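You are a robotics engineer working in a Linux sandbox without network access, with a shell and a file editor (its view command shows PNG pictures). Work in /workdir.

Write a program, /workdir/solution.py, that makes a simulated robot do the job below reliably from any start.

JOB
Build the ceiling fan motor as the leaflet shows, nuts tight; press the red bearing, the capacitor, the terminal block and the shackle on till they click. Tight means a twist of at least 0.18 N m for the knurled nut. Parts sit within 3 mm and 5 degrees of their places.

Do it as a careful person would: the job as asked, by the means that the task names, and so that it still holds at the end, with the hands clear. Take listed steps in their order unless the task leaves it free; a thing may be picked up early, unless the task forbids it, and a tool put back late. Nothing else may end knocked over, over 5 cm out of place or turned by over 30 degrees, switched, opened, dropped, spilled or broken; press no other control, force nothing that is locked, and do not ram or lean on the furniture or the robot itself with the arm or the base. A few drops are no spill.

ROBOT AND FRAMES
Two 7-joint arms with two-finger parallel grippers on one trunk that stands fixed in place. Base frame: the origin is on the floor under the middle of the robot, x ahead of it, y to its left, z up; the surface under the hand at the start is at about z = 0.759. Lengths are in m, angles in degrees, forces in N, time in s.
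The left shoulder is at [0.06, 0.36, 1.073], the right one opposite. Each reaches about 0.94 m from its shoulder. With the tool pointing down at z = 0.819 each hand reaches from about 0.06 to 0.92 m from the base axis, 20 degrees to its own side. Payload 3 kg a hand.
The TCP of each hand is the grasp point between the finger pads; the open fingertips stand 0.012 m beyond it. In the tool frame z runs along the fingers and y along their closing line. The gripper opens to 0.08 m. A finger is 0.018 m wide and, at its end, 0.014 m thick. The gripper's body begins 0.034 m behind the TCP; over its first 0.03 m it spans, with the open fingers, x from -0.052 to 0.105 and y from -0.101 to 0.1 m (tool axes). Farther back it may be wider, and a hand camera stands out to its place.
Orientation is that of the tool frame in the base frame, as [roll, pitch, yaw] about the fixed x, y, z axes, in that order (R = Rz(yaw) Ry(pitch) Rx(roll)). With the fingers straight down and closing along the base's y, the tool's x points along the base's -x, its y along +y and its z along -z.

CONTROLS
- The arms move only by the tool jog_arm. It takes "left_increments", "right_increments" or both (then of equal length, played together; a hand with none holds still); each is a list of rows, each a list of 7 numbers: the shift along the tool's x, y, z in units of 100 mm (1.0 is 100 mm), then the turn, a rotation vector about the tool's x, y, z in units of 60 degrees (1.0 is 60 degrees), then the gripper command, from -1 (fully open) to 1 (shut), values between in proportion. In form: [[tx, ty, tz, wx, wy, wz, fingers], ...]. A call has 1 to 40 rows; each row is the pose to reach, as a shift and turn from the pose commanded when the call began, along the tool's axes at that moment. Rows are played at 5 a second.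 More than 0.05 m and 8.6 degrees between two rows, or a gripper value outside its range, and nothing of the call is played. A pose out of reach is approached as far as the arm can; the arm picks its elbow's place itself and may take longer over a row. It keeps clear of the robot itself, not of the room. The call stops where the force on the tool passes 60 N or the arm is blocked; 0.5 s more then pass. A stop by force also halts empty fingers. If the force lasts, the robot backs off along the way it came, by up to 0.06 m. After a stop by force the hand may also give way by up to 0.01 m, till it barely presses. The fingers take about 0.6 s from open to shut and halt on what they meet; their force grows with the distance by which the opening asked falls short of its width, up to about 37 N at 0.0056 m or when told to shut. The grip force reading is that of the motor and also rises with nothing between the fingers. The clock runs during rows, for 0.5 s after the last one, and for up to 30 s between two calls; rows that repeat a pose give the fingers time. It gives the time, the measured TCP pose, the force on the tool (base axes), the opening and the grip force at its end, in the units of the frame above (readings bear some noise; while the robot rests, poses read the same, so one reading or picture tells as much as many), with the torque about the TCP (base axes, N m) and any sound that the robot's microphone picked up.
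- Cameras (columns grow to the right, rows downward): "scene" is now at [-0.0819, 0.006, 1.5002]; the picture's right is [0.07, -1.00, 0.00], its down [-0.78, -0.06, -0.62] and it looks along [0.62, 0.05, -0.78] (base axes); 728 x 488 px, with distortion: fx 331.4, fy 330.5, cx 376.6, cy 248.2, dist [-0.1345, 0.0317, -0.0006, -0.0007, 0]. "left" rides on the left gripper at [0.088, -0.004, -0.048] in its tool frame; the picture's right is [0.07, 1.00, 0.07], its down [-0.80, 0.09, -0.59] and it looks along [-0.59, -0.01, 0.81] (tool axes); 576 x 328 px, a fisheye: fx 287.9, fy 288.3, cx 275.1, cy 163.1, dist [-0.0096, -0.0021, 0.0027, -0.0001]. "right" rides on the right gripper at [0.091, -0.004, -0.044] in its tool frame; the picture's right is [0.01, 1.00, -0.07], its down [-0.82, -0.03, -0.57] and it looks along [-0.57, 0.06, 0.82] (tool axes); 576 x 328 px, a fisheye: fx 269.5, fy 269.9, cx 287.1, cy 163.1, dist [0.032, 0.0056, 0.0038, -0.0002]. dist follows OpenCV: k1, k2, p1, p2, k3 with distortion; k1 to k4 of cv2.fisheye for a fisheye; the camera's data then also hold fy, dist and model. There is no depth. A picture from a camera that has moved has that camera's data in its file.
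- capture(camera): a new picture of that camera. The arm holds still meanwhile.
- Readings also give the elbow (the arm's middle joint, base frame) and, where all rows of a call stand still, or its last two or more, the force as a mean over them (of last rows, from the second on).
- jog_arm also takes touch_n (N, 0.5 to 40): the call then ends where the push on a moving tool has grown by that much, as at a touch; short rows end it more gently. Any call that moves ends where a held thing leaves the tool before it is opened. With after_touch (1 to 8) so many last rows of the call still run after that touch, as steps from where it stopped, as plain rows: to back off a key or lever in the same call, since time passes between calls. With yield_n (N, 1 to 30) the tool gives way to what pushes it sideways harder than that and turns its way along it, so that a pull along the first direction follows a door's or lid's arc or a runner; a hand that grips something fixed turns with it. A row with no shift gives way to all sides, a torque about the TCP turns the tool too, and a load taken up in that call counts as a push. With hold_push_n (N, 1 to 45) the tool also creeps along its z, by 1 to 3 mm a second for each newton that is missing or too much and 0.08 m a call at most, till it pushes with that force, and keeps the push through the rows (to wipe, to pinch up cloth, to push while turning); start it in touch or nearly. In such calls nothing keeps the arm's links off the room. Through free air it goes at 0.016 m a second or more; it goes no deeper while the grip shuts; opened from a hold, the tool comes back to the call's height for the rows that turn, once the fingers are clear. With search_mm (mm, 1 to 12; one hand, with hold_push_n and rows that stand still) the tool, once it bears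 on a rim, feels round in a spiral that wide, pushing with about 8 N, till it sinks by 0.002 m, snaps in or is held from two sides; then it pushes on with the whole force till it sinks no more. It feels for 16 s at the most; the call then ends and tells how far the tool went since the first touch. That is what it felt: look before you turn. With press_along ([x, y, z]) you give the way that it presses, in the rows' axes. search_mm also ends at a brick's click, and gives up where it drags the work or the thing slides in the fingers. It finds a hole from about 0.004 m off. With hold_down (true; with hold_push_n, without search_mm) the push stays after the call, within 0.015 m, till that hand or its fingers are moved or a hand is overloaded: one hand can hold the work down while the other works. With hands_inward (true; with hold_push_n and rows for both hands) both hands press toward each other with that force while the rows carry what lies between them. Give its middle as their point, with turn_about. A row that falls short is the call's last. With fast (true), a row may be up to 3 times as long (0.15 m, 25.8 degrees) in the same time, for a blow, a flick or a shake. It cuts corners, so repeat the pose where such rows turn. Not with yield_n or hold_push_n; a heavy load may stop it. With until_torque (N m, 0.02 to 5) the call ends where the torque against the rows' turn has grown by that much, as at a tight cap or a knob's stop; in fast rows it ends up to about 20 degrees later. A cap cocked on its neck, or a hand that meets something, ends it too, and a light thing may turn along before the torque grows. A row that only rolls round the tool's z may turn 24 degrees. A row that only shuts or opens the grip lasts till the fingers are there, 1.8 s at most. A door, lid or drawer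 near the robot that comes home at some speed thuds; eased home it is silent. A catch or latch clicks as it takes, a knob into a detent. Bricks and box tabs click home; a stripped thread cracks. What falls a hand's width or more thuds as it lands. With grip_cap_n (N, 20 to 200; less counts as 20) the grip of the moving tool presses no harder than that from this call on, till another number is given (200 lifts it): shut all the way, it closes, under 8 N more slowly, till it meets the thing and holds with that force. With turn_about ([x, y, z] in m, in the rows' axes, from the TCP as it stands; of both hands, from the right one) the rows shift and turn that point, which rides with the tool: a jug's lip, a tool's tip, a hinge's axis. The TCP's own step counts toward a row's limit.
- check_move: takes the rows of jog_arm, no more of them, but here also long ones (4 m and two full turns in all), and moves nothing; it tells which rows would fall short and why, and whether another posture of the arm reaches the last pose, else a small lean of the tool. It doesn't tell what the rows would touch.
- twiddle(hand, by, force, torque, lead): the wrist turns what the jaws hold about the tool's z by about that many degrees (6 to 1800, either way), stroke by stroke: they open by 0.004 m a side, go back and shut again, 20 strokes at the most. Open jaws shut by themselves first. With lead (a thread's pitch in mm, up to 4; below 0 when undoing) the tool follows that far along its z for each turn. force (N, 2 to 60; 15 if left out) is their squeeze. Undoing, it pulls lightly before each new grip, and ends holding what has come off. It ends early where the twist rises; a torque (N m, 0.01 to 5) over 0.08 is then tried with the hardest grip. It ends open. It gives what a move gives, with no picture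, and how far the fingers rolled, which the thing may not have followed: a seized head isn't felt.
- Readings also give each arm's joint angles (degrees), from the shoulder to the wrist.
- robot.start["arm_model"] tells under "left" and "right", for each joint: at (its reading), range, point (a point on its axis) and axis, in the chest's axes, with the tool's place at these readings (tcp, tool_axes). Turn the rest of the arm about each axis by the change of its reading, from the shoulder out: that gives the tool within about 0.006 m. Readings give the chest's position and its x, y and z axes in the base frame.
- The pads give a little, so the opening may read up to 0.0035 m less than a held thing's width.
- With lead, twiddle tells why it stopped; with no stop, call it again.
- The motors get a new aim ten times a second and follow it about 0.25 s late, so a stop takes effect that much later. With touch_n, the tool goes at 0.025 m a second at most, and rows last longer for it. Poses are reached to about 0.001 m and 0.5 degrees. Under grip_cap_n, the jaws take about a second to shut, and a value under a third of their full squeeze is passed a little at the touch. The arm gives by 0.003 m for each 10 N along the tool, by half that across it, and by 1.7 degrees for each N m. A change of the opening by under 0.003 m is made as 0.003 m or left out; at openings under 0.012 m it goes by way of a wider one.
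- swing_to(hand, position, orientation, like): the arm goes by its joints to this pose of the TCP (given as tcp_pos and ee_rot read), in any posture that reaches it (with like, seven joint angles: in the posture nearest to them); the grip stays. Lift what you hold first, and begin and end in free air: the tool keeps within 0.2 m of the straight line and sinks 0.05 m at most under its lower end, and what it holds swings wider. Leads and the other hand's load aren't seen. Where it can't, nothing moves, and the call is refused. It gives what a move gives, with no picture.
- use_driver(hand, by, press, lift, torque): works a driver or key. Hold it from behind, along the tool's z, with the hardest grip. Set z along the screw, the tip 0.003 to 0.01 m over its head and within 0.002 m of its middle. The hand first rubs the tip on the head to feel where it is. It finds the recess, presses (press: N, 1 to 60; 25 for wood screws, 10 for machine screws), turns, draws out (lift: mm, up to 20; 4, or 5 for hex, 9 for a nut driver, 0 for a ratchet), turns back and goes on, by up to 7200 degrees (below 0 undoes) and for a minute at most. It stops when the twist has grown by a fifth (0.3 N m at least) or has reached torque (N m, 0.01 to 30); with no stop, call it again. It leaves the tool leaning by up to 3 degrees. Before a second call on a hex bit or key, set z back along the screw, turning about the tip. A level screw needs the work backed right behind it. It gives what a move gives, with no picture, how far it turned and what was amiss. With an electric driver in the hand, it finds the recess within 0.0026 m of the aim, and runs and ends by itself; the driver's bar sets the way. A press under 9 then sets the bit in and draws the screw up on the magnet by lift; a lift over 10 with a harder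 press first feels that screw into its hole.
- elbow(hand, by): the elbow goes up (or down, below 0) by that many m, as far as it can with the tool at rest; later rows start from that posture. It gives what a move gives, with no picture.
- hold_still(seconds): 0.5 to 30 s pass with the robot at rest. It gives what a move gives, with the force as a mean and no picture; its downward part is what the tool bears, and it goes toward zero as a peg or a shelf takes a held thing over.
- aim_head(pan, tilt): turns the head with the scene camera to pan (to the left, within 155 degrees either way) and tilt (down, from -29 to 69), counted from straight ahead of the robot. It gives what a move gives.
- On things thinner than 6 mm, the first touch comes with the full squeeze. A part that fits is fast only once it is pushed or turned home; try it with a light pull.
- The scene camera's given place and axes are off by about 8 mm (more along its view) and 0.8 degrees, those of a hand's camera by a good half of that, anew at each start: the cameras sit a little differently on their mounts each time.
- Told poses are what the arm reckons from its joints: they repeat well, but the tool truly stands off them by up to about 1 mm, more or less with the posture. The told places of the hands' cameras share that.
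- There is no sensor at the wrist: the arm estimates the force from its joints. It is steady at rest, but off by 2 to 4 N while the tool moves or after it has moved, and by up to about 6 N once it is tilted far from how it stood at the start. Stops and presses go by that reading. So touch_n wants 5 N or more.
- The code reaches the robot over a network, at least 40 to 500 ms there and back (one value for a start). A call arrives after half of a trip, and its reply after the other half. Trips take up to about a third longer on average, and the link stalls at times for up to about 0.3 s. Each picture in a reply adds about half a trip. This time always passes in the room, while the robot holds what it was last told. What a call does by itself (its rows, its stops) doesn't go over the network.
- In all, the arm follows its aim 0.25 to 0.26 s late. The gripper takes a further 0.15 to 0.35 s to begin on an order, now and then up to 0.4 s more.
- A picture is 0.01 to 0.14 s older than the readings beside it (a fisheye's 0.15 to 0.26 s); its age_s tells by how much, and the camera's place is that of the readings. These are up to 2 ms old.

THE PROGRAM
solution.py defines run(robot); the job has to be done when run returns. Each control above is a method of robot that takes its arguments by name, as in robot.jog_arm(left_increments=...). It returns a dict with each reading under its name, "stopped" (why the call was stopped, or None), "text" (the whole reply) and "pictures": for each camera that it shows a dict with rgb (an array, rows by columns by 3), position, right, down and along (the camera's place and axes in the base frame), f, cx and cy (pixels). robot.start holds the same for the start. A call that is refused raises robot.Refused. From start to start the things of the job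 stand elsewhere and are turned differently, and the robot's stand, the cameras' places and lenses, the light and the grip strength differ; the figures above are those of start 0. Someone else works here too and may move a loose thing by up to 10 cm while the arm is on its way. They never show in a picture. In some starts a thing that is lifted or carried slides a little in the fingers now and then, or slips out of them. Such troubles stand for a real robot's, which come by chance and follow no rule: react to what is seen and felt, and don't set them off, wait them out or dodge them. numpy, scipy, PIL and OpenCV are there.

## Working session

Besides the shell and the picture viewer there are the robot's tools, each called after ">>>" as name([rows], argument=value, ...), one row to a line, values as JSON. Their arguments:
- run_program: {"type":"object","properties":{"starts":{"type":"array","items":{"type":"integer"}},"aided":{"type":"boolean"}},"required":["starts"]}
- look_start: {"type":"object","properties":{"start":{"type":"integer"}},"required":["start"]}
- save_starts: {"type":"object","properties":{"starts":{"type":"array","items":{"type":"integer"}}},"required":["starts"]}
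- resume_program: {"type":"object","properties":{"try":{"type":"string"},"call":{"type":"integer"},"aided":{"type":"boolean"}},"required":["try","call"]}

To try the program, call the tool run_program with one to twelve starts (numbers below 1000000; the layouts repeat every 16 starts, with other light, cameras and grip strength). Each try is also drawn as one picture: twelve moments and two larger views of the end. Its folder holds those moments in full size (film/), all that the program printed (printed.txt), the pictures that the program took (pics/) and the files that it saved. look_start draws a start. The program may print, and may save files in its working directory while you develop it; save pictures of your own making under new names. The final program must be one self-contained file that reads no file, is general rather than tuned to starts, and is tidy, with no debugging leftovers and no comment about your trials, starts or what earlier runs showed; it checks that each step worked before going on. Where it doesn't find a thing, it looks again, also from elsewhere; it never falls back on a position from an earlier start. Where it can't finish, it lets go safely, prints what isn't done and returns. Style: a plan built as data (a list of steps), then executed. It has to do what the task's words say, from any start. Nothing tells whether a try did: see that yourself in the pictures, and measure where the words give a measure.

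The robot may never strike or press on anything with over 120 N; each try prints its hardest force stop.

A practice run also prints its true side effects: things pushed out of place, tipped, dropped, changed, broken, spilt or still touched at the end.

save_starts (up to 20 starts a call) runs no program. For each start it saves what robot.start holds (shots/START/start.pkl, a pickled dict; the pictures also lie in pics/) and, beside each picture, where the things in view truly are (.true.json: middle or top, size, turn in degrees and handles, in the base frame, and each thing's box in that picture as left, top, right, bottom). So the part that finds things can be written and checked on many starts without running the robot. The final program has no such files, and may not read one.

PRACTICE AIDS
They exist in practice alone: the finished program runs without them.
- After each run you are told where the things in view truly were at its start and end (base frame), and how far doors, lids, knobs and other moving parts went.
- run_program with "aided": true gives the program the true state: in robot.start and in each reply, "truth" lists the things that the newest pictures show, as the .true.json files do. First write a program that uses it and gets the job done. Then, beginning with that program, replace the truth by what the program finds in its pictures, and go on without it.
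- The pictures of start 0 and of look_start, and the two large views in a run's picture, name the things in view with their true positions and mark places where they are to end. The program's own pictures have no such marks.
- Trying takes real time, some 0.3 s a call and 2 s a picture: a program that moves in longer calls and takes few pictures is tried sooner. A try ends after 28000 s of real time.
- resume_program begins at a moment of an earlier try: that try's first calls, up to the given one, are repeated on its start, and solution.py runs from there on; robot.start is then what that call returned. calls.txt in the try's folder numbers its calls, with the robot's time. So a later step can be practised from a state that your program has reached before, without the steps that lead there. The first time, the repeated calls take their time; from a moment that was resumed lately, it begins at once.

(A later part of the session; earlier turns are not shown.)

```bash
cd /workdir; cat src/a_head.py src/b_parts.py src/f_bench.py
```

```text
"""Builds the ceiling fan motor in the order of its leaflet.

Both hand cameras are calibrated on the spot. Every part is then found by fitting a
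small solid model of it to the pictures, taken with a grasp that clears its neighbours,
stood upright if need be, put in its place by sight and touch, and checked there.

Lengths are in metres and angles in degrees. The bench frame has its origin in the
middle of the lower housing's flange, x pointing away from the robot and z up.
"""
import copy
import itertools
from dataclasses import dataclass, field, replace
from functools import cached_property, lru_cache

import cv2
import numpy as np
from scipy.ndimage import grey_dilation, maximum_filter
from scipy.optimize import least_squares
from scipy.spatial import KDTree
from scipy.spatial.transform import Rotation

MM = 1e-3
X, Y, Z = np.eye(3)


class Trouble(Exception):
    """An action did not work; its step may be tried again."""


# ------------------------------------------------------------------------- geometry

def unit(v):
    return v / (np.linalg.norm(v, axis=-1, keepdims=True) + 1e-15)


def turn(axis, degrees):
    """Matrix of a turn about a unit axis."""
    return cv2.Rodrigues(np.asarray(axis, float) * np.radians(degrees))[0]


def turn_vector(rot):
    """Axis times angle of a rotation matrix."""
    return Rotation.from_matrix(rot).as_rotvec(degrees=True)


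def angle_between(a, b):
    return np.degrees(np.arctan2(np.linalg.norm(np.cross(a, b)), np.dot(a, b)))


def turn_onto(a, b):
    """The shortest turn that takes direction a to direction b."""
    return turn(unit(np.cross(a, b + 1e-6 * np.array([1, 2, 3]))), angle_between(a, b))


def wrap(angle, period=360.0):
    return (angle + period / 2) % period - period / 2


def heading(v):
    return np.degrees(np.arctan2(v[1], v[0]))


def spokes(count):
    """Unit vectors spread evenly round the z axis."""
    angles = 2 * np.pi * np.arange(count) / count
    return np.c_[np.cos(angles), np.sin(angles), np.zeros(count)]


class Pose:
    """A rigid transform."""

    def __init__(self, pos=(0, 0, 0), rot=None):
        self.pos = np.array(pos, float)
        self.rot = np.eye(3) if rot is None else np.array(rot, float)

    def __matmul__(self, other):
        return Pose(self.apply(other.pos), self.rot @ other.rot)

    def inverse(self):
        return Pose(-self.pos @ self.rot, np.linalg.inv(self.rot))

    def apply(self, points):
        return np.asarray(points) @ self.rot.T + self.pos

    def local(self, points):
        return (np.asarray(points) - self.pos) @ self.rot

    def shifted(self, by):
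        return Pose(self.pos + by, self.rot)

    def turned(self, rot, about=(0, 0, 0)):
        """Turned in the outer frame's axes, about a point given in its own."""
        return Pose(self.apply(about) - rot @ self.rot @ about, rot @ self.rot)

    def at_height(self, z):
        return self.shifted((z - self.pos[2]) * Z)

    def offset(self, other):
        """The distance and the angle to another pose."""
        cosine = ((self.rot * other.rot).sum() - 1) / 2
        return np.linalg.norm(self.pos - other.pos), np.degrees(np.arccos(min(1.0, max(-1.0, cosine))))

    def near(self, other, distance, angle):
        return bool(np.all(np.less_equal(self.offset(other), (distance, angle))))

    @property
    def axis(self):
        return self.rot[:, 2]

    @property
    def tilt(self):
        return angle_between(self.axis, Z)

    @property
    def yaw(self):
        return heading(self.rot[:, 0])


# ------------------------------------------------------------------------- the parts

HUB_RIM = -18.3  # where fingertips meet the rim of the housing's hub
STUD_CIRCLE = 92.0
STUDS = [STUD_CIRCLE * np.array([x, y]) / np.sqrt(2) for x, y in ((1, -1), (-1, 1), (1, 1), (-1, -1))]


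def bearing(colour):
    seals = [disc(14.35, z, colour, bore=10.3) for z in (0, 10)]
    return Shape(f"{colour} bearing", [tube(17.5, 0, 10, bore=7.4), *seals], flips=True, sides=(X,), least=0.33)


HOUSING = Shape("lower housing", period=90, least=0.2, solids=[
    tube(103, -7, 0, "brown", bore=76.5), tube(80, -28, -7, bore=59, sharp=False), disc(59, -7),
    tube(80, -30, -28, sharp=False), tube(23.75, -28, -19.5, "grey", bore=18.1),
    *(tube(3, 0, 24.5, at=stud) for stud in STUDS)])
RED_BEARING, BLUE_BEARING = bearing("red"), bearing("blue")
ROTOR = Shape("rotor ring", [tube(76, 0, 16, bore=64.5), disc(76, 16, "grey", bore=64.5, sharp=False)], flips=True)
STATOR = Shape("stator", least=0.16, sides=(turn(Y, 17) @ Z,), solids=[
    tube(63, 17, 30.5), tube(46, 30.5, 34, "copper", bore=34.5), disc(33, 30.5, "grey", bore=12, sharp=False),
    tube(7, 0, 117.5), tube(5.7, 117.5, 119.5)])
SPACER = Shape("brass spacer", [tube(11.5, 0, 11, "yellow", bore=7.5)], flips=True, sides=(X,))
COVER = Shape("upper cover", period=90, solids=[
    tube(103, 0, 5.8, "brown", bore=76), disc(79, 5.8), disc(48, 20, "yellow", bore=47.5, sharp=False),
    *(tube(79 - rise, 5.8, 9 + rise, bore=8.3, sharp=False) for rise in (0, 3, 6, 9)),
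    tube(23, 22, 36.5, "brown", bore=8.3), tube(21.3, 18, 38, bore=8.3, sharp=False), disc(8.3, 38),
    *(disc(3.6, 5.8, at=stud) for stud in STUDS)])
WASHER = Shape("washer", [tube(9, 0, 2, "red", bore=3.5)], flips=True, least=0.23)
NUT = Shape("nut", sides=(X, -Z, turn(Y, 62) @ Z), shiny=True, solids=[
    tube(6.6, 0, 11.3, "grey"), tube(12.6, 11.3, 23, "grey"), *(disc(3, z, "black") for z in (0, 23))])
COLLAR = Shape("collar", [tube(16, 0, 14, "black", bore=7.5)], flips=True, sides=(X,))
CARRIER = Shape("carrier", period=360, solids=[
    box((-53.7, 53.7), (-21, 21), (0, 4), "yellow"), tube(13.3, 4, 20.8, "yellow", bore=7.4),
    tube(17, 4, 10.2, "yellow", bore=14.1, at=(35.5, 0)),
    box((-49.8, -47), (-19.5, 19.5), (4, 10)), box((-27.8, -25), (-19.5, 19.5), (4, 10)),
    box((-47, -27.8), (-19.5, -16.5), (4, 10)), box((-47, -27.8), (16.5, 19.5), (4, 10))])
BLOCK = Shape("terminal block", period=180, sides=(X, Y, -Z), solids=[
    box((-8.8, 8.8), (-15.7, 15.7), (0, 17.7), "green"),
    *(disc(2.8, 17.7, "brass", at=(x, y), sharp=False) for x in (-4.5, 4.5) for y in (-10, 0, 10))])
CAPACITOR = Shape("capacitor", least=0.23, sides=(X, -Z), solids=[
    tube(13.5, 1.7, 48, "white"), *(tube(13.5, z, z + 3.2, "blue", paint=True) for z in (14.7, 36.9)),
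    tube(12, 0, 1.7, "white", sharp=False), disc(11.6, 48, "black")])
SHACKLE = Shape("shackle", period=180, sides=(Y, X, -Z), solids=[
    tube(12, 0, 20), box((-14.5, 14.5), (-12.5, 12.5), (20, 22.5)),
    box((-14.5, -12.5), (-12.5, 12.5), (22.5, 54)), box((12.5, 14.5), (-12.5, 12.5), (22.5, 54)),
    roller(8, -8, 8, 42, "black"), roller(12, -12, -8, 42, "black"), roller(12, 8, 12, 42, "black")])

# The room taken by what some parts lie on at first, below their origins and in the bench's axes.
PROPS = {WASHER: Shape("stick", [box((-15, 15), (-6, 6), (-8, -0.5))]),
         CARRIER: Shape("sticks", [box((-25, 25), (22 * side, 32 * side), (-8, -0.5)) for side in (-1, 1)]),
         STATOR: Shape("stator stand", [tube(26, 0, 17, bore=9)])}


def finger_solids(gap):
    """Both fingers at an opening, in the tool frame."""
    inner = gap / 2 / MM
    links = (((-9, 9), (0, 14), (-6, 12)), ((-10, 10), (7, 20), (-15, -6)), ((-11, 11), (9, 26), (-34, -15)))
    return [box(xs, side * (inner + np.array(ys)), zs) for side in (-1, 1) for xs, ys, zs in links]


# ------------------------------------------------------------------------- the bench

# The bench and what belongs on it: x range, y range and top, in millimetres of the bench frame.
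TABLE, BOARD, RAISED = -51, -42, -34
FURNITURE = {
    "right board": ((-125, 210), (-465, -120), BOARD),
    "left board": ((-130, 125), (115, 460), BOARD),
    "stand": ((-100, 100), (-100, 100), BOARD),
    "buttons": ((132, 215), (-22, 70), -14),
    "tools": ((135, 600), (70, 700), -14),
    "spare stator": ((178, 600), (0, 145), -10),
    "its shaft": ((200, 600), (50, 86), 88),
    "wedge pusher": ((149, 171), (148, 171), 92),
    "winding bowl": ((136, 600), (258, 442), 58),
    "stator in the bowl": ((160, 600), (315, 455), 175),
    "fixtures": ((300, 600), (-35, 200), 60),
    "winding head": ((230, 600), (200, 450), 220),
    "machine": ((340, 600), (-110, 700), 250),
    "leaflet": ((280, 600), (-540, -110), 220),
}
WALL = -601
BENCH_TOP = ((-166, 270), (-600, 600))

# The parts to be fitted, the easiest to tell apart first.
KIT = [COVER, ROTOR, CARRIER, STATOR, BLUE_BEARING, RED_BEARING, BLOCK, CAPACITOR, *4 * [NUT], COLLAR, SHACKLE,
       SPACER, *4 * [WASHER]]


@dataclass(eq=False)
class Part:
    """A thing on the bench. Its pose is None while it is lost or in a hand.

    seat: once it is fitted, where it belongs in the housing's frame.
    last_seen: where it was last seen from close by, or last held.
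    heavy: whether it has proved too heavy to be held out level.
    """
    shape: Shape
    pose: Pose = None
    seat: Pose = None
    last_seen: np.ndarray = None
    heavy: bool = False

    @property
    def middle(self):
        return self.pose.apply(self.shape.middle)

    def lose(self):
        self.pose, self.last_seen = None, self.middle if self.last_seen is None else self.last_seen


class Relief:
    """The heights of the furniture and of some parts on it, on a millimetre grid."""
    CORNER, SIZE = np.array([-500, -800]), np.array([1100, 1600])

    def __init__(self, frame, furniture, parts, floor=TABLE):
        self.frame = frame
        self.heights = np.full(self.SIZE, floor, np.float32)
        self.taken = np.zeros(self.SIZE, np.uint8)
        for xs, ys, top in furniture:
            self.heights[slice(*xs - self.CORNER[0]), slice(*ys - self.CORNER[1])] = max(top, floor)
        for part in parts:
            cells, z = self.cells(part.pose.apply(part.shape.fine_skin))
            np.maximum.at(self.heights.ravel(), cells, np.float32(z))
            self.taken.flat[cells] = part.shape in (HOUSING, *KIT)
        self._grown = {}

    def cells(self, points):
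        """Flat grid indices and heights of base-frame points."""
        local = self.frame.local(points) / MM
        index = np.clip(np.rint(local[..., :2]).astype(int) - self.CORNER, 0, self.SIZE - 1)
        return index[..., 0] * self.SIZE[1] + index[..., 1], local[..., 2]

    def depth(self, points, margin=1):
        """How far each point lies under the tallest thing within margin millimetres of it."""
        if margin not in self._grown:
            ticks = np.arange(-margin, margin + 1)
            self._grown[margin] = cv2.dilate(self.heights, np.uint8(np.hypot(ticks, ticks[:, None]) < margin + 0.5))
        cells, z = self.cells(points)
        return (self._grown[margin].ravel()[cells] - z) * MM

    def vacant(self, points):
        """Which points lie over the bare bench, clear of every part."""
        taken = cv2.morphologyEx(self.taken, cv2.MORPH_CLOSE, cv2.getStructuringElement(cv2.MORPH_ELLIPSE, (17, 17)))
        return ((taken == 0) & (self.heights < RAISED + 2)).ravel()[self.cells(points)[0]]


@lru_cache(maxsize=2)
def joined(seated):
    """One shape for several shapes at their seats, and another for those of their solids that are off the axis."""
    solids = [solid.moved(seat) for shape, seat in seated for solid in shape.solids]
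    return Shape("motor", solids), Shape("studs", [s for s in solids if np.linalg.norm(s.pose.pos[:2]) > 50 * MM])


class Bench:
    """What is known of the bench and of the things on it."""

    def __init__(self, frame):
        self.frame = frame
        self.housing = Part(HOUSING, frame, seat=Pose())
        self.parts = [self.housing] + [Part(shape) for shape in KIT]
        self.floors = frame.pos[2] + np.array([TABLE, BOARD, RAISED]) * MM
        self.mirages = []

    @cached_property
    def bare(self):
        return Relief(self.frame, FURNITURE.values(), [])

    def known(self, without=None):
        return [part for part in self.parts if part.pose and part is not without]

    def lost(self, without=None):
        return [part for part in self.parts if not part.pose and part is not without]

    def fitted(self, shape=None):
        return [part for part in self.parts if part.seat and shape in (None, part.shape)]

    def relief(self, without=None):
        return Relief(self.frame, FURNITURE.values(), self.known(without))

    def surroundings(self, part, without=None):
        """The relief, corrected by how a part lies: no board is higher under it, and one that is much higher ends before it."""
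        skin, furniture = self.frame.local(part.pose.apply(part.shape.skin)) / MM, []
        for xs, ys, top in FURNITURE.values():
            bounds, below = np.array([xs, ys]), skin[skin[:, 2] < top - 4, :2]
            if top == BOARD and len(below):
                moved = np.c_[below.max(0) + 4, below.min(0) - 4]
                cuts = (moved - bounds) * (1, -1)
                bounds = np.where((cuts == cuts.min()) & (cuts > 0), moved, bounds).astype(int)
            elif top == BOARD:
                top = min(top, skin[:, 2].min())
            furniture.append((*bounds, top))
        return Relief(self.frame, furniture, self.known(without), min(TABLE, skin[:, 2].min()))

    def airspace(self, without=None):
        """The relief, raised everywhere to the height of the tallest lost part."""
        floor = max([TABLE] + [BOARD + part.shape.height / MM for part in self.lost(without)])
        return Relief(self.frame, FURNITURE.values(), self.known(without), floor)

    def wall_gap(self, points):
        return self.frame.local(points)[..., 1].min(-1) - WALL * MM

    def blockers(self, point, without=None):
        """The solids of the parts round a point."""
        near = [p for p in self.known(without) if np.linalg.norm(p.middle - point) < p.shape.radius + 70 * MM]
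        return [solid.moved(part.pose) for part in near for solid in part.shape.body]

    def has_room(self, shape, pose, overlap=0.7 * MM):
        """Whether a part could be there: over the bench, and not inside the machine or another part."""
        middle, skin = pose.apply(shape.middle), pose.apply(thinned(shape.skin, 200))
        solids = [s.moved(part.pose) for part in self.known() if part.shape not in PROPS.values() for s in part.shape.body]
        inside = np.any([solid.distance(skin) < -overlap for solid in solids], axis=0) | (self.bare.depth(skin) > 11 * MM)
        over = all(low < value < high for value, (low, high) in zip(self.frame.local(middle) / MM, BENCH_TOP))
        twin = any(part.shape is shape and np.linalg.norm(part.middle - middle) < 8 * MM for part in self.known())
        return over and not twin and inside.mean() < 0.04

    def search(self, pictures):
        """Looks in some pictures for lost parts that lie on the bare bench."""
        (x0, x1), (y0, y1) = BENCH_TOP
        cells = self.frame.apply(grid(np.arange(x0, x1, 2), np.arange(y0, y1, 2), [TABLE])[:, :, 0] * MM)
        layers = [cells, cells + (BOARD - TABLE) * MM * Z]
        for shape in dict.fromkeys(part.shape for part in self.lost()):
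            lost, relief = [part for part in self.lost() if part.shape is shape], self.relief()
            spots = likely_spots(shape, pictures, layers, len(lost) + 5, relief.vacant(cells))
            finds = [recognise(shape, spot, pictures, self.floors, self.blockers(spot)) for spot in spots]
            FINDS[shape.name] = finds  # DEV
            finds = [(score - self.doubt(shape, pose), pose) for score, pose in finds]
            for score, pose in sorted(finds, key=lambda find: -find[0]):
                if lost and score > shape.least and self.has_room(shape, pose) and relief.vacant(pose.apply(shape.middle)):
                    self.note(lost.pop(), pose)
                    relief = self.relief()
                    log("found", shape.name, pose.apply(shape.middle), "tilt", pose.tilt, [round(float(f[0]), 2) for f in finds])  # DEV

    def doubt(self, shape, pose):
        """What to take off the score of a find in a place where closer looks have shown nothing."""
        return 0.1 * sum(np.linalg.norm(pose.apply(shape.middle) - other) < 20 * MM for other in self.mirages)

    def resting_guesses(self, part, pictures):
        """Ways in which a part may rest on the things round where it fell, each with how well its colour stands out."""
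        shape, relief = part.shape, self.relief()
        pitch, step = max(5 * MM, shape.radius / 8), min(20, np.degrees(10 * MM / shape.radius))
        ticks = np.arange(-0.12, 0.12, pitch)
        places, skin = part.last_seen + lattice(ticks, ticks, [0]), thinned(shape.skin, 120) - shape.middle
        slants = [turn(axis, k * step) for k in range(int(41 / step) + 1) for axis in spokes(6 * k or 1)]
        halo = (np.linalg.norm(skin, axis=1).max() + 5 * MM) * spokes(12)
        for rest in shape.rests(step):
            rises = np.array([relief.depth(places[:, None] + skin @ (slant @ rest).T).max(1) for slant in slants])
            colour, patch = next(iter((shape.seen_from(Z, Pose(rot=rest))[1] or shape.patches).items()))
            for slant, rise, low in zip(slants, rises, rises < rises.min(0) + pitch):
                middles, rot = (places + np.outer(rise - 1.5 * MM, Z))[low], slant @ rest
                inside, around = (plan_view(pictures, colour, middles[:, None] + points)[0].mean(1)
                                  for points in ((thinned(patch, 24) - shape.middle) @ rot.T, halo))
                contrast = inside - 0.7 * around
                yield from ((contrast[k], middles[k], rot) for k in np.argsort(-contrast)[:50])

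    def rummage(self, part, pictures):
        """Looks for a lost part on and against the things round where it fell."""
        shape, cells, near = part.shape, {}, np.arange(-4, 5, 2) * MM
        for _, middle, rot in sorted(self.resting_guesses(part, pictures), key=lambda guess: -guess[0]):
            cells.setdefault(tuple(middle[:2] // shape.radius), []).append(Pose(middle - rot @ shape.middle, rot))
        twins = np.array([other.middle for other in self.known() if other.shape is shape]).reshape(-1, 3)
        groups = [poses[:22] for poses in cells.values()
                  if np.all(np.linalg.norm(twins - poses[0].apply(shape.middle), axis=1) > 1.3 * shape.radius)]
        finds = [find for poses in groups[:60]
                 for find in ranked_matches(shape, poses, pictures, lattice(near, near, 1.5 * near))[:3]]
        poses = [steady(shape, pose, pictures) for _, pose in sorted(finds, key=lambda find: -find[0])[:20]]
        finds = [(match(shape, pose, pictures, blockers=self.blockers(pose.pos))[0] - self.doubt(shape, pose), pose)
                 for pose in poses if self.has_room(shape, pose, 3 * MM)]
        FINDS["rummage"] = groups, poses  # DEV
        score, pose = max(finds, key=lambda find: find[0], default=(0, None))
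        log("rummaged", shape.name, score, pose and pose.apply(shape.middle), pose and pose.tilt, len(finds))  # DEV
        if score > shape.least:
            self.note(part, pose)

    def note(self, part, pose):
        """Notes a loose part's pose, and the stick or stand under it if it still lies on that."""
        part.pose, prop = pose, PROPS.get(part.shape)
        above = pose.pos[2] - self.floors[1 if part.shape is STATOR else 2]
        if prop and pose.tilt < 10 and abs(above) < 4 * MM:
            part.pose = pose.shifted(-above / 2 * Z)  # the height seen and the height expected are about equally sure
            self.parts = [p for p in self.parts if p.shape is not prop or np.linalg.norm(p.pose.pos - pose.pos) > 15 * MM]
            self.parts.append(Part(prop, Pose(pose.pos, self.frame.rot)))

    def take_stock(self, pictures):
        """Counts those loose parts as lost whose places the pictures show to be empty."""
        ticks = np.arange(-4, 5) * MM
        for part in self.known():
            if part.seat or part.shape not in KIT:
                continue
            skin, blockers = part.pose.apply(thinned(part.shape.skin, 60)), self.blockers(part.middle, part)
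            witnesses = [p for p in pictures
                         if np.linalg.norm(p.pose.pos - part.middle) < 0.3 and p.sees(skin, blockers).mean() > 0.85]
            scores = [match(part.shape, part.pose, [p], lattice(ticks, ticks, [0]), blockers).max() for p in witnesses]
            if len(scores) > 1 and max(scores) < 0.5 * part.shape.least:
                log("missing", part.shape.name, scores)  # DEV
                part.lose()

    def track_motor(self, pictures, guide=HOUSING, reach=0):
        """Follows the housing, which stands loose, and then the fitted part that guides the next one.

        reach: how much farther than usual to look for it, in millimetres.
        """
        rigid = [part for part in self.fitted() if part.shape.radius > 60 * MM or part.shape in (WASHER, NUT)]
        (motor, studs), before = joined(tuple((part.shape, part.seat) for part in rigid)), self.housing.pose
        hiding = [solid.moved(part.pose) for part in self.known() for solid in part.shape.body
                  if part not in rigid and np.linalg.norm(part.middle - before.pos) < 0.13]
        wide, near = np.arange(-reach, reach + 1, 24) * MM, np.arange(-12, 13) * MM
        places = [before.shifted(shift) for shift in lattice(wide, wide, [0])] + [before.turned(turn(Z, yaw)) for yaw in (-4, 4)]
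        score, pose = best_match(motor, places, pictures, lattice(near, near, [0]), hiding)
        if score < 0.8 * HOUSING.least:
            log("motor not seen", score)  # DEV
            return False
        pose = fit(motor, pose, pictures, SLIDE[:2], COARSE, hiding)
        yaws, bulk = np.arange(-6, 6.1, 0.5), [*hiding, *(s.moved(pose) for s in motor.body if s not in studs.solids)]
        scores = [match(studs, pose.turned(turn(Z, yaw)), pictures, blockers=bulk)[0] - 0.01 * abs(yaw) for yaw in yaws]
        change = fit(motor, pose.turned(turn(Z, yaws[np.argmax(scores)])), pictures, SLIDE, FINE, hiding) @ before.inverse()
        for part in self.fitted():
            part.pose = change @ part.pose
        log("motor", score, max(scores), self.housing.pose.pos, self.housing.pose.yaw)  # DEV
        self.track_carrier(pictures)
        for part in self.fitted(guide) if guide not in (HOUSING, CARRIER) else ():
            before = part.pose  # DEV
            part.pose = fit(guide, part.pose, pictures, SLIDE, FINE, self.blockers(part.middle, part))
            log("  guide", guide.name, part.pose.pos - before.pos, part.pose.yaw - before.yaw)  # DEV
        return True

    def track_carrier(self, pictures):
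        """Follows the carrier, which swings and rocks on the shaft, with the parts on it."""
        riders = [part for part in self.fitted() if part.shape in (CARRIER, BLOCK, CAPACITOR)]
        if not riders:
            return
        loaded, hub = joined(tuple((part.shape, part.seat) for part in riders))[0], riders[0].seat.apply(CARRIER.middle)
        hiding = [solid.moved(part.pose) for part in self.fitted() if part not in riders for solid in part.shape.body]

        def swung(pose, yaws, leans):
            return [(pose @ Pose().turned(turn(Z, yaw) @ turn(X, lean), about=hub))
                    .shifted(COLLAR.radius * np.radians(abs(lean)) * Z) for yaw in yaws for lean in leans]

        ticks = np.arange(-2, 3) * MM
        pose = best_match(loaded, swung(self.housing.pose, range(-180, 180, 5), [0]), pictures, lattice([0], [0], ticks))[1]
        yaws = pose.yaw - self.housing.pose.yaw + np.arange(-5, 6)
        score, pose = best_match(loaded, swung(self.housing.pose, yaws, (-3, 0, 3)), pictures,
                                 lattice(ticks, ticks, ticks) / 2, hiding)
        pose = fit(loaded, pose, pictures, SLIDE, FINE, hiding)
        for part in riders:
            part.pose = pose @ part.seat
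        log("  carrier", score, pose.apply(hub) - self.housing.pose.apply(hub), "yaw", pose.yaw - self.housing.pose.yaw, "lean", pose.rot[2, 1] * 57.3, truth(CARRIER, riders[0].pose))  # DEV

    def free_spots(self, part):
        """A few points on the boards with much room round them, not far from a part; the best first."""
        relief = self.relief(without=part)
        room = cv2.distanceTransform(np.uint8(relief.heights == BOARD), cv2.DIST_L2, 3)[::5, ::5] * MM
        spots = self.frame.apply((grid(*map(np.arange, room.shape), [0])[:, :, 0] * 5 + (*Relief.CORNER, BOARD)) * MM)
        merit = (np.minimum(room, part.shape.radius + 50 * MM) - 0.05 * np.linalg.norm(spots - part.middle, axis=2)
                 - 0.2 * np.abs(spots[..., 0] - 0.5) - (room < part.shape.radius / 2))
        for _ in range(3):
            spot = spots.reshape(-1, 3)[merit.argmax()]
            merit -= np.linalg.norm(spots - spot, axis=2) < 90 * MM
            yield spot
```

```bash
cd /workdir; cat src/h_shop.py src/i_hold.py
```

```text
# ------------------------------------------------------------------------- moving and looking

# Views of the housing for calibrating a camera: yaw toward the other arm, tilt and distance.
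CALIBRATION_VIEWS = ((0, 0, 0.30), (0, 30, 0.22), (-55, 0, 0.19), (0, 0, 0.17),
                     (60, 25, 0.21), (110, 0, 0.18), (170, 0, 0.20), (120, 25, 0.26))
# Points of the bench frame to look at for a view of the whole bench, and to wait at.
SURVEY_POINTS = ((-0.09, -0.03), (-0.07, -0.18), (0.1, -0.2), (0.1, -0.35), (-0.07, -0.33), (-0.07, -0.48), (0.1, -0.5),
                 (-0.07, 0.5), (0.04, 0.43), (-0.08, 0.36), (-0.09, 0.22), (0.04, 0.22), (0.04, 0.1), (-0.09, 0.08))
PARKING = {"right": (0.1, -0.38, 0.2), "left": (0.06, 0.46, 0.2)}


class Workshop:
    """The two arms at the bench. One arm works at a time while the other waits aside."""

    def __init__(self, robot):
        self.robot = robot
        self.arms = [Arm(robot, "right"), Arm(robot, "left")]
        self.bench = Bench(Pose((0.5, 0.0, 0.81)))  # straight ahead, until the housing has been seen
        self.working = None
        self.motor_seen_by = None
        self.poor_views = []

    def arm_for(self, point):
        return self.arms[int(self.bench.frame.local(point)[1] > 0.02)]

    def engage(self, arm):
        """Makes an arm the working one, and parks the other."""
        if self.working not in (None, arm):
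            self.park(self.working)
        self.working = arm

    def park(self, arm):
        self.travel(arm, Pose(self.bench.frame.apply(PARKING[arm.side]), DOWN))

    def travel(self, arm, goal, opening=WIDEST, hold=None):
        """Moves a hand to a pose anywhere over the bench: briskly if it is empty, else low and gently."""
        self.engage(arm)
        airspace = self.bench.airspace(without=hold and hold.part)
        if hold:
            arm.aim = arm.pose
            points = np.vstack([arm.outline(hold.grasp.width), hold.pose.apply(hold.part.shape.skin)])
        else:
            points = np.vstack([arm.body, *map(finger_points, np.linspace(arm.gap, opening, 3).round(3))])
            lack = airspace.depth(arm.pose.apply(points), 4).max() + 4 * MM
            if lack > 0:
                arm.move(arm.aim.shifted(lack * Z), 15 * MM)
            arm.opening = opening
        for way in (self.glide, self.swing) if hold else (self.swing, self.glide):
            path = way(arm, goal, points, airspace)
            if path:
                if not arm.follow(paced(path, 22 * MM if hold else 45 * MM)):
                    raise Trouble(f"the {arm.side} arm did not get through ({arm.stopped})")
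                return
        raise Trouble(f"there is no way for the {arm.side} arm")

    def glide(self, arm, goal, points, airspace):
        """A path to goal that carries the points just over everything in the way, or None."""
        first, last = (arm.kinematics.solve(pose, margin=-10) for pose in (arm.aim, goal))
        if last is None:
            return None
        path = [arm.aim, *arm.kinematics.sweep(arm.angles if first is None else first, last)[1:-1], goal]
        for k, pose in enumerate(path):
            wanted = min(4 * k, 4 * (len(path) - 1 - k), 20) * MM
            path[k] = pose.shifted(max(0.0, wanted - self.bench.wall_gap(pose.apply(points))) * self.bench.frame.rot[:, 1])
        heights = np.array([pose.pos[2] + airspace.depth(pose.apply(points), 12).max() + 12 * MM for pose in path])
        heights = np.maximum(heights, min(arm.aim.pos[2], goal.pos[2]))
        heights[[0, -1]] = np.maximum(heights[[0, -1]], (arm.aim.pos[2], goal.pos[2]))
        heights = grey_dilation(heights, structure=-10 * MM * np.maximum(np.abs(np.arange(-25, 26)) - 1, 0), mode="nearest")
        heights = np.minimum(np.maximum.accumulate(heights), np.maximum.accumulate(heights[::-1])[::-1])
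        path = [arm.aim, *(pose.at_height(z) for pose, z in zip(path, heights)), goal]
        return path if arm.can_follow(path[1:]) else None

    def swing(self, arm, goal, points, airspace):
        """Rises as far as needed and swings over goal by the joints; gives the path from there, or None."""
        over = goal
        for _ in range(4):
            angles = arm.kinematics.solve(over, margin=0)
            if angles is None:
                break
            sweep = arm.kinematics.sweep(arm.angles, angles)
            swept = np.array([pose.apply(points) for pose in sweep])
            if self.bench.wall_gap(swept).min() < 15 * MM:
                break
            lacks = airspace.depth(swept, 12).max(1) + 14 * MM
            if lacks.max() < 0:
                return arm.swing(over, angles) and [arm.aim, goal]
            lower_end = min(arm.aim.pos[2], over.pos[2])
            height = max(max(pose.pos[2], lower_end) + lack for pose, lack in zip(sweep, lacks) if lack >= 0) + 8 * MM
            over = goal.at_height(max(over.pos[2], height))
            if arm.aim.pos[2] < height and not arm.follow(paced([arm.aim, arm.aim.at_height(height)], 35 * MM)):
                break
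        return None

    def view_pose(self, arm, point, yaw, tilt, distance):
        """The tool's pose at which its camera looks straight at a point."""
        rot = self.bench.frame.rot @ turn(Z, yaw) @ turn(Y, tilt) @ DOWN
        return Pose(point - rot @ arm.mount.apply(distance * Z), rot)

    def views(self, arm, point, distance, count=2, subject=None):
        """Pictures of a point from different sides, from which nothing stands before it."""
        bench, pictures, choices = self.bench, [], []
        airspace, others = bench.airspace(), bench.relief(without=subject)
        for yaw, tilt, extra in itertools.product(range(-180, 180, 20), (-15, 0, 15, 30), (0, 0.03, 0.07, 0.12)):
            tool = self.view_pose(arm, point, yaw, tilt, distance + extra)
            hand, sight = tool.apply(arm.outline(WIDEST)), np.linspace(point, (tool @ arm.mount).pos, 60)[6:]
            if airspace.depth(hand, 12).max() < -15 * MM and bench.wall_gap(hand) > 25 * MM:
                hidden = others.depth(sight, 6).max() > 0
                choices.append((arm.strain(tool) + 150 * extra + 8 * hidden + 0.03 * abs(tilt - 15 * (count == 1))
                                + 3 * (tilt < 0), tool))

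        def sameness(tool):
            camera = tool @ arm.mount
            return (sum(max(0.0, 38 - angle_between(camera.axis, p.pose.axis)) for p in pictures)
                    + 4 * sum(np.linalg.norm(camera.pos - eye) < 40 * MM for eye in self.poor_views))

        while len(pictures) < count:
            choices.sort(key=lambda choice: choice[0] + 0.01 * choice[1].offset(arm.aim)[1] + sameness(choice[1]))
            tool = next((tool for _, tool in choices if within_reach(bench, arm, tool)), None)
            if tool is None:
                raise Trouble("there is no free view")
            self.travel(arm, tool)
            pictures.append(arm.look())
        return pictures

    def find_housing(self, pictures, floors):
        """The housing's pose in some pictures, or None."""
        cells = grid(np.arange(0.25, 0.8, 3 * MM), np.arange(-0.3, 0.3, 3 * MM), [np.mean(floors)])[:, :, 0]
        finds = [recognise(HOUSING, spot, pictures, floors) for spot in likely_spots(HOUSING, pictures, [cells], 2)]
        score, pose = max(finds, key=lambda find: find[0], default=(0, None))
        log("housing", score)  # DEV
        if score < HOUSING.least:
            return None
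        pose = steady(HOUSING, pose, pictures)
        return Pose(pose.pos, turn(Z, wrap(pose.yaw, 90)))

    def get_bearings(self):
        """Finds the housing, which sets the bench frame, and calibrates both cameras over it."""
        right, left = self.arms
        self.park(right)
        for aside in (0.0, 0.12, -0.12):
            self.travel(left, self.view_pose(left, self.bench.frame.pos + aside * Y, 0, 10, 0.3))
            frame = self.find_housing([left.look()], self.bench.frame.pos[2] + np.array([-40, -30, -20]) * MM)
            if frame:
                frame = Pose(frame.pos)
                break
        for arm in (left, right):
            if not frame:
                raise Trouble("the lower housing is not to be seen")
            self.bench, pictures = Bench(frame), []
            for yaw, tilt, distance in CALIBRATION_VIEWS:
                tool = self.view_pose(arm, frame.pos, yaw * arm.inward, tilt, distance)
                if within_reach(self.bench, arm, tool):
                    self.travel(arm, tool)
                    pictures.append(arm.look())
            arm.mount_error = find_mount_error(pictures)
            for picture in pictures:
                picture.pose = picture.told @ arm.mount_error
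            frame = self.find_housing(pictures, frame.pos[2] + np.arange(-46, -13, 4) * MM)
            frame = frame and self.feel_height(arm, frame)
        if not frame:
            raise Trouble("the lower housing is not to be seen")
        self.bench = Bench(frame)

    def feel_height(self, arm, frame):
        """Touches the rim of the housing's hub, and corrects the heights of the camera and of the frame by that."""
        self.bench, tool = Bench(frame), frame @ Pose((HUB_RIM * MM + FINGERTIP) * Z, DOWN)
        self.travel(arm, tool.shifted(12 * MM * Z), 32 * MM)
        arm.settle(tool.shifted(8 * MM * Z), within=1 * MM)
        arm.move(tool.shifted(-10 * MM * Z), 1.5 * MM, touch_n=10)
        log("touched", (arm.pose.pos - tool.pos), arm.force * MM)  # DEV
        arm.move(tool.at_height(arm.pose.pos[2] - 3 * MM), 1.5 * MM)
        rise = arm.pose.pos[2] - tool.pos[2]
        log("NOTE", "height", rise / MM, arm.force * MM, truth(HOUSING, frame))  # DEV
        arm.move(tool.shifted(12 * MM * Z), 6 * MM)
        if abs(rise) > 6 * MM:
            raise Trouble("the lower housing is not where it seemed to be")
        arm.mount_error = arm.told_mount.inverse() @ arm.mount.shifted(-rise * Z)
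        return frame.shifted(rise * Z)

    def survey(self):
        """Pictures of the whole bench."""
        points = self.bench.frame.apply([(*point, BOARD * MM) for point in SURVEY_POINTS])
        return [self.views(self.arm_for(point), point, 0.26, count=1)[0] for point in points]

    def seek(self, part):
        """Looks for a lost part where it was last, and then all over the bench."""
        pictures = []
        if part.last_seen is not None:
            below = np.array([*part.last_seen[:2], self.bench.floors[2]])
            pictures = self.views(self.arm_for(below), below, 0.24, count=3)
            self.bench.take_stock(pictures)
            self.bench.rummage(part, pictures)
            self.bench.search(pictures)
        if not part.pose:
            pictures += self.survey()
            self.bench.take_stock(pictures)
            self.bench.search(pictures)
        if not part.pose:
            raise Trouble(f"the {part.shape.name} is not to be seen")

    def examine(self, part):
        """Gets the exact pose of a loose part from close pictures, and gives these."""
        for _ in range(3):
            if not part.pose:
                self.seek(part)
            shape, blockers = part.shape, self.bench.blockers(part.middle, part)
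            pictures = self.views(self.arm_for(part.middle), part.middle, 0.12 + 0.8 * shape.radius, subject=part)
            score, pose = reconsider(shape, part.pose, pictures, self.bench.floors, blockers)
            log("examine", shape.name, score, pose.apply(shape.middle), "tilt", pose.tilt, "yaw", pose.yaw, "change", pose.apply(shape.middle) - part.middle)  # DEV
            if not shape.period:
                pose = pose @ Pose(rot=turn(Z, heading(self.bench.frame.rot[:, 0] @ pose.rot)))
            if score > shape.least:
                self.bench.note(part, pose)
                part.last_seen = part.middle
                self.bench.take_stock(pictures)
            else:
                self.bench.mirages.append(part.middle)
                self.poor_views += [picture.pose.pos for picture in pictures]
                part.lose()
            confirmed = bool(part.pose)
            self.bench.search(pictures)
            if confirmed:
                return pictures
        raise Trouble(f"the {part.shape.name} is not where it seemed to be")

    def watch_motor(self, arm, point, guide=HOUSING):
        """Follows the motor in close pictures of a point of its frame; steps back to find it if it has been moved."""
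        bench = self.bench
        if not bench.track_motor(self.views(arm, bench.housing.pose.apply(point), 0.16), guide):
            bench.track_motor(self.views(arm, bench.housing.pose.pos, 0.28), reach=120)
            if not bench.track_motor(self.views(arm, bench.housing.pose.apply(point), 0.2), guide):
                raise Trouble("the motor is not to be seen")
        self.motor_seen_by = arm


# ------------------------------------------------------------------------- taking and carrying

LIGHT_TOUCH, FIRM_TOUCH = 7, 20  # newtons
CATCH = 0.5 * MM  # a hole finds its pin from this far off


class Hold:
    """A part in the fingers. pose is the part's pose in the tool frame."""

    def __init__(self, shop, part, transfer):
        self.shop, self.part, self.arm, self.grasp = shop, part, transfer.arm, transfer.grasp
        self.opening = transfer.opening
        self.pose = self.grasp.tool.inverse().shifted(self.grasp.sweep * Y)
        self.looks = self.origin = None

    def take(self, pictures):
        """Goes over the part, makes sure that it is still there, and grips it."""
        shop, arm, part, grasp = self.shop, self.arm, self.part, self.grasp
        tool = part.pose @ grasp.tool
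        above = (shop.bench.relief().depth(tool.apply(finger_points(0)), 6).max() + 8 * MM) * Z
        shop.travel(arm, tool.shifted(above), self.opening)
        picture, blockers = arm.look(), shop.bench.blockers(part.middle, part)
        own = [p for p in (*pictures, picture) if np.array_equal(p.focal, picture.focal)]
        pose = fit(part.shape, part.pose, own, SLIDE, COARSE[2:], blockers)
        score = match(part.shape, fit(part.shape, pose, [picture], SLIDE, FINE, blockers), [picture], blockers=blockers)[0]
        log("hover", score, pose.pos - part.pose.pos, pose.yaw - part.pose.yaw, fit(part.shape, pose, [picture], SLIDE, FINE, blockers).pos - pose.pos)  # DEV
        if score < 0.4 * part.shape.least:
            raise Trouble(f"the {part.shape.name} has moved")
        part.pose, tool = pose, pose @ grasp.tool
        arm.settle(tool.shifted(above), within=0.7 * MM)
        arm.move(tool.shifted(-3 * MM * Z * grasp.grounded), (1 if grasp.grounded else 3) * MM, touch_n=LIGHT_TOUCH)
        arrived = arm.pose.near(tool, 2.5 * MM, 2) or not arm.stopped
        log("  down", arm.pose.pos - tool.pos, arm.force * MM, arm.stopped and "touch")  # DEV
        if arrived and grasp.grounded:
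            openings = list(np.arange(grasp.width - 2 * MM, self.opening, 3.5 * MM)[::-1]) + [grasp.width - 2 * MM] * 3
            arm.follow([arm.pose.shifted(0.2 * MM * Z)] * len(openings), openings)
            log("  shut", arm.pose.pos - tool.pos, arm.force * MM, arm.gap / MM, arm.squeeze)  # DEV
        if arrived and not (grasp.grounded and part.shape is WASHER):  # a hard grip would ride up over its thin edge
            arm.grip(0)
        log("gripped", arrived, arm.gap / MM, grasp.width / MM, arm.pose.pos - tool.pos, arm.squeeze)  # DEV
        if not (arrived and self.firm):
            arm.grip(self.opening)
            arm.move(tool.shifted(above), 10 * MM)
            raise Trouble(f"the fingers missed the {part.shape.name}")
        self.pose = self.pose.shifted(arm.pose.local(tool.pos) * (1, 0, 1))
        self.origin, self.looks = part.pose, arm.look().in_frame(arm.pose)
        part.lose()

    @property
    def firm(self):
        return -self.grasp.play < self.arm.gap - self.grasp.width < 2.5 * MM and self.arm.squeeze > 4

    @property
    def where(self):
        """The part's pose in the base frame."""
        return self.arm.pose @ self.pose

    def tool_for(self, pose):
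        return pose @ self.pose.inverse()

    def check(self, picture):
        """Takes note if a picture shows that the part has slid down or turned in the fingers."""
        slip = find_slip(self.part.shape, self.pose, self.looks, picture.in_frame(picture.tool))
        if not slip:
            raise Trouble(f"the {self.part.shape.name} has shifted in the fingers")
        self.pose = slip @ self.pose

    def carry(self, pose):
        """Lifts the part gently and brings it to a pose."""
        if self.arm.move(self.arm.aim.shifted(8 * MM * Z), 3 * MM) and self.firm:
            self.shop.travel(self.arm, self.tool_for(pose), hold=self)
        if not self.firm:
            raise Trouble(f"the {self.part.shape.name} slipped out")

    def lower(self, pose, touch=LIGHT_TOUCH):
        """Moves the part to a pose until it meets something; gives how far above the pose it then is."""
        self.arm.move(self.tool_for(pose), 1.5 * MM, touch_n=touch)
        log("lower", touch, self.where.pos - pose.pos, "F", self.arm.force * MM, self.arm.heard)  # DEV
        return (self.where.pos - pose.pos)[2]

    def feel_in(self, seat, touch, enough):
        """Lowers the part; where it meets a rim, tries the likeliest places nearby. Tells whether it got that low."""
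        lever = self.part.shape.radius * np.radians(1)
        spread = (0.7 * MM, 0.7 * MM, max(0.4 * MM, 0.4 * lever) * bool(self.part.shape.period))
        doubt = np.random.default_rng(0).standard_t(4, (3000, 3)) * spread
        guesses, level = doubt, np.inf
        aim = seat
        for _ in range(20):
            short = self.lower(aim, touch)
            log("  at", self.where.pos - seat.pos)  # DEV
            if short < enough or not self.firm:
                return short < enough
            tried = np.array([*((self.where.pos + aim.pos) / 2 - seat.pos)[:2], wrap(aim.yaw - seat.yaw) * lever])
            if short < level - 4 * MM:
                guesses, level = doubt + tried / 2, short
            guesses = guesses[np.linalg.norm(guesses - tried, axis=1) > CATCH]
            x, y, arc = guesses[KDTree(guesses).query_ball_point(guesses[:300], CATCH, return_length=True).argmax()]
            aim = seat.shifted(np.array([x, y, 0])).turned(turn(Z, arc / lever))
            clear = self.tool_for(aim.shifted((short + 2.5 * MM) * Z))
            self.arm.follow([self.arm.aim.at_height(clear.pos[2])] * 2 + [clear] * 2)
        return False

    def let_go(self):
        """Takes the push off, opens, and draws the fingers up clear of the part."""
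        arm = self.arm
        for _ in range(5):
            arm.move(arm.pose.shifted(0.3 * MM * Z), 2 * MM)
            log("  unload", arm.force * MM, self.where.pos)  # DEV
            if arm.force[2] < 3:
                break
        self.part.pose, self.part.last_seen = self.where, self.where.pos
        arm.grip(self.grasp.width + 7 * MM)
        arm.move(arm.aim.shifted(20 * MM * Z), 7 * MM)

    def put_down(self, pose):
        self.carry(pose.shifted(12 * MM * Z))
        self.lower(pose.shifted(-2 * MM * Z))
        self.let_go()

    def give_back(self):
        """After a failure, puts the part back where it lay, or notes where it fell."""
        try:
            if self.origin and not self.part.pose and self.firm:
                self.put_down(self.origin)
        finally:
            if not self.part.pose:
                self.part.last_seen = self.where.pos


class RingHold(Hold):
    """The rotor ring, held by its wall. Where its weight prises the fingers apart, it is carried hanging."""

    def take(self, pictures):
        super().take(pictures)
        if not self.part.heavy and self.sags():
            self.part.heavy = True
            self.let_go()
            raise Trouble("the rotor ring is too heavy to be carried level")

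    def regrip(self, force):
        arm, before = self.arm, self.arm.pose
        arm.follow([arm.aim] * 2, [self.grasp.width + 7 * MM] * 2, grip_cap_n=force)
        arm.grip(0)
        self.pose = self.pose.shifted(arm.pose.local(before.pos) * (1, 0, 1))

    def sags(self):
        """Tries a short lift with some of the grip held in reserve."""
        arm, start = self.arm, self.arm.aim
        self.regrip(0.8 * arm.squeeze)
        arm.move(start.shifted(3 * MM * Z), 1 * MM)
        level = arm.gap
        arm.move(start.shifted(22 * MM * Z), 3 * MM)
        spread = arm.gap - level
        log("NOTE", "spread", spread / MM, level / MM, arm.squeeze, arm.force[2])  # DEV
        arm.move(start, 3 * MM)
        self.regrip(200)
        log("regripped", arm.squeeze, self.where.pos - self.origin.pos)  # DEV
        return spread > 0.5 * MM

    def check(self, picture):
        if not self.part.heavy:
            super().check(picture)

    def carry(self, pose):
        """Tips a heavy ring up, and tips it down again just over the pose, where its far edge soon finds support."""
        if not self.part.heavy:
            return super().carry(pose)
        down = tipping(self.tool_for(pose.shifted(-8 * MM * Z)), self.grasp)[::-1]
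        if self.arm.follow(tipping(self.arm.aim, self.grasp)):
            super().carry(down[0] @ self.pose)
            if self.arm.follow(down):
                return None
        raise Trouble("the rotor ring could not be tipped")
```

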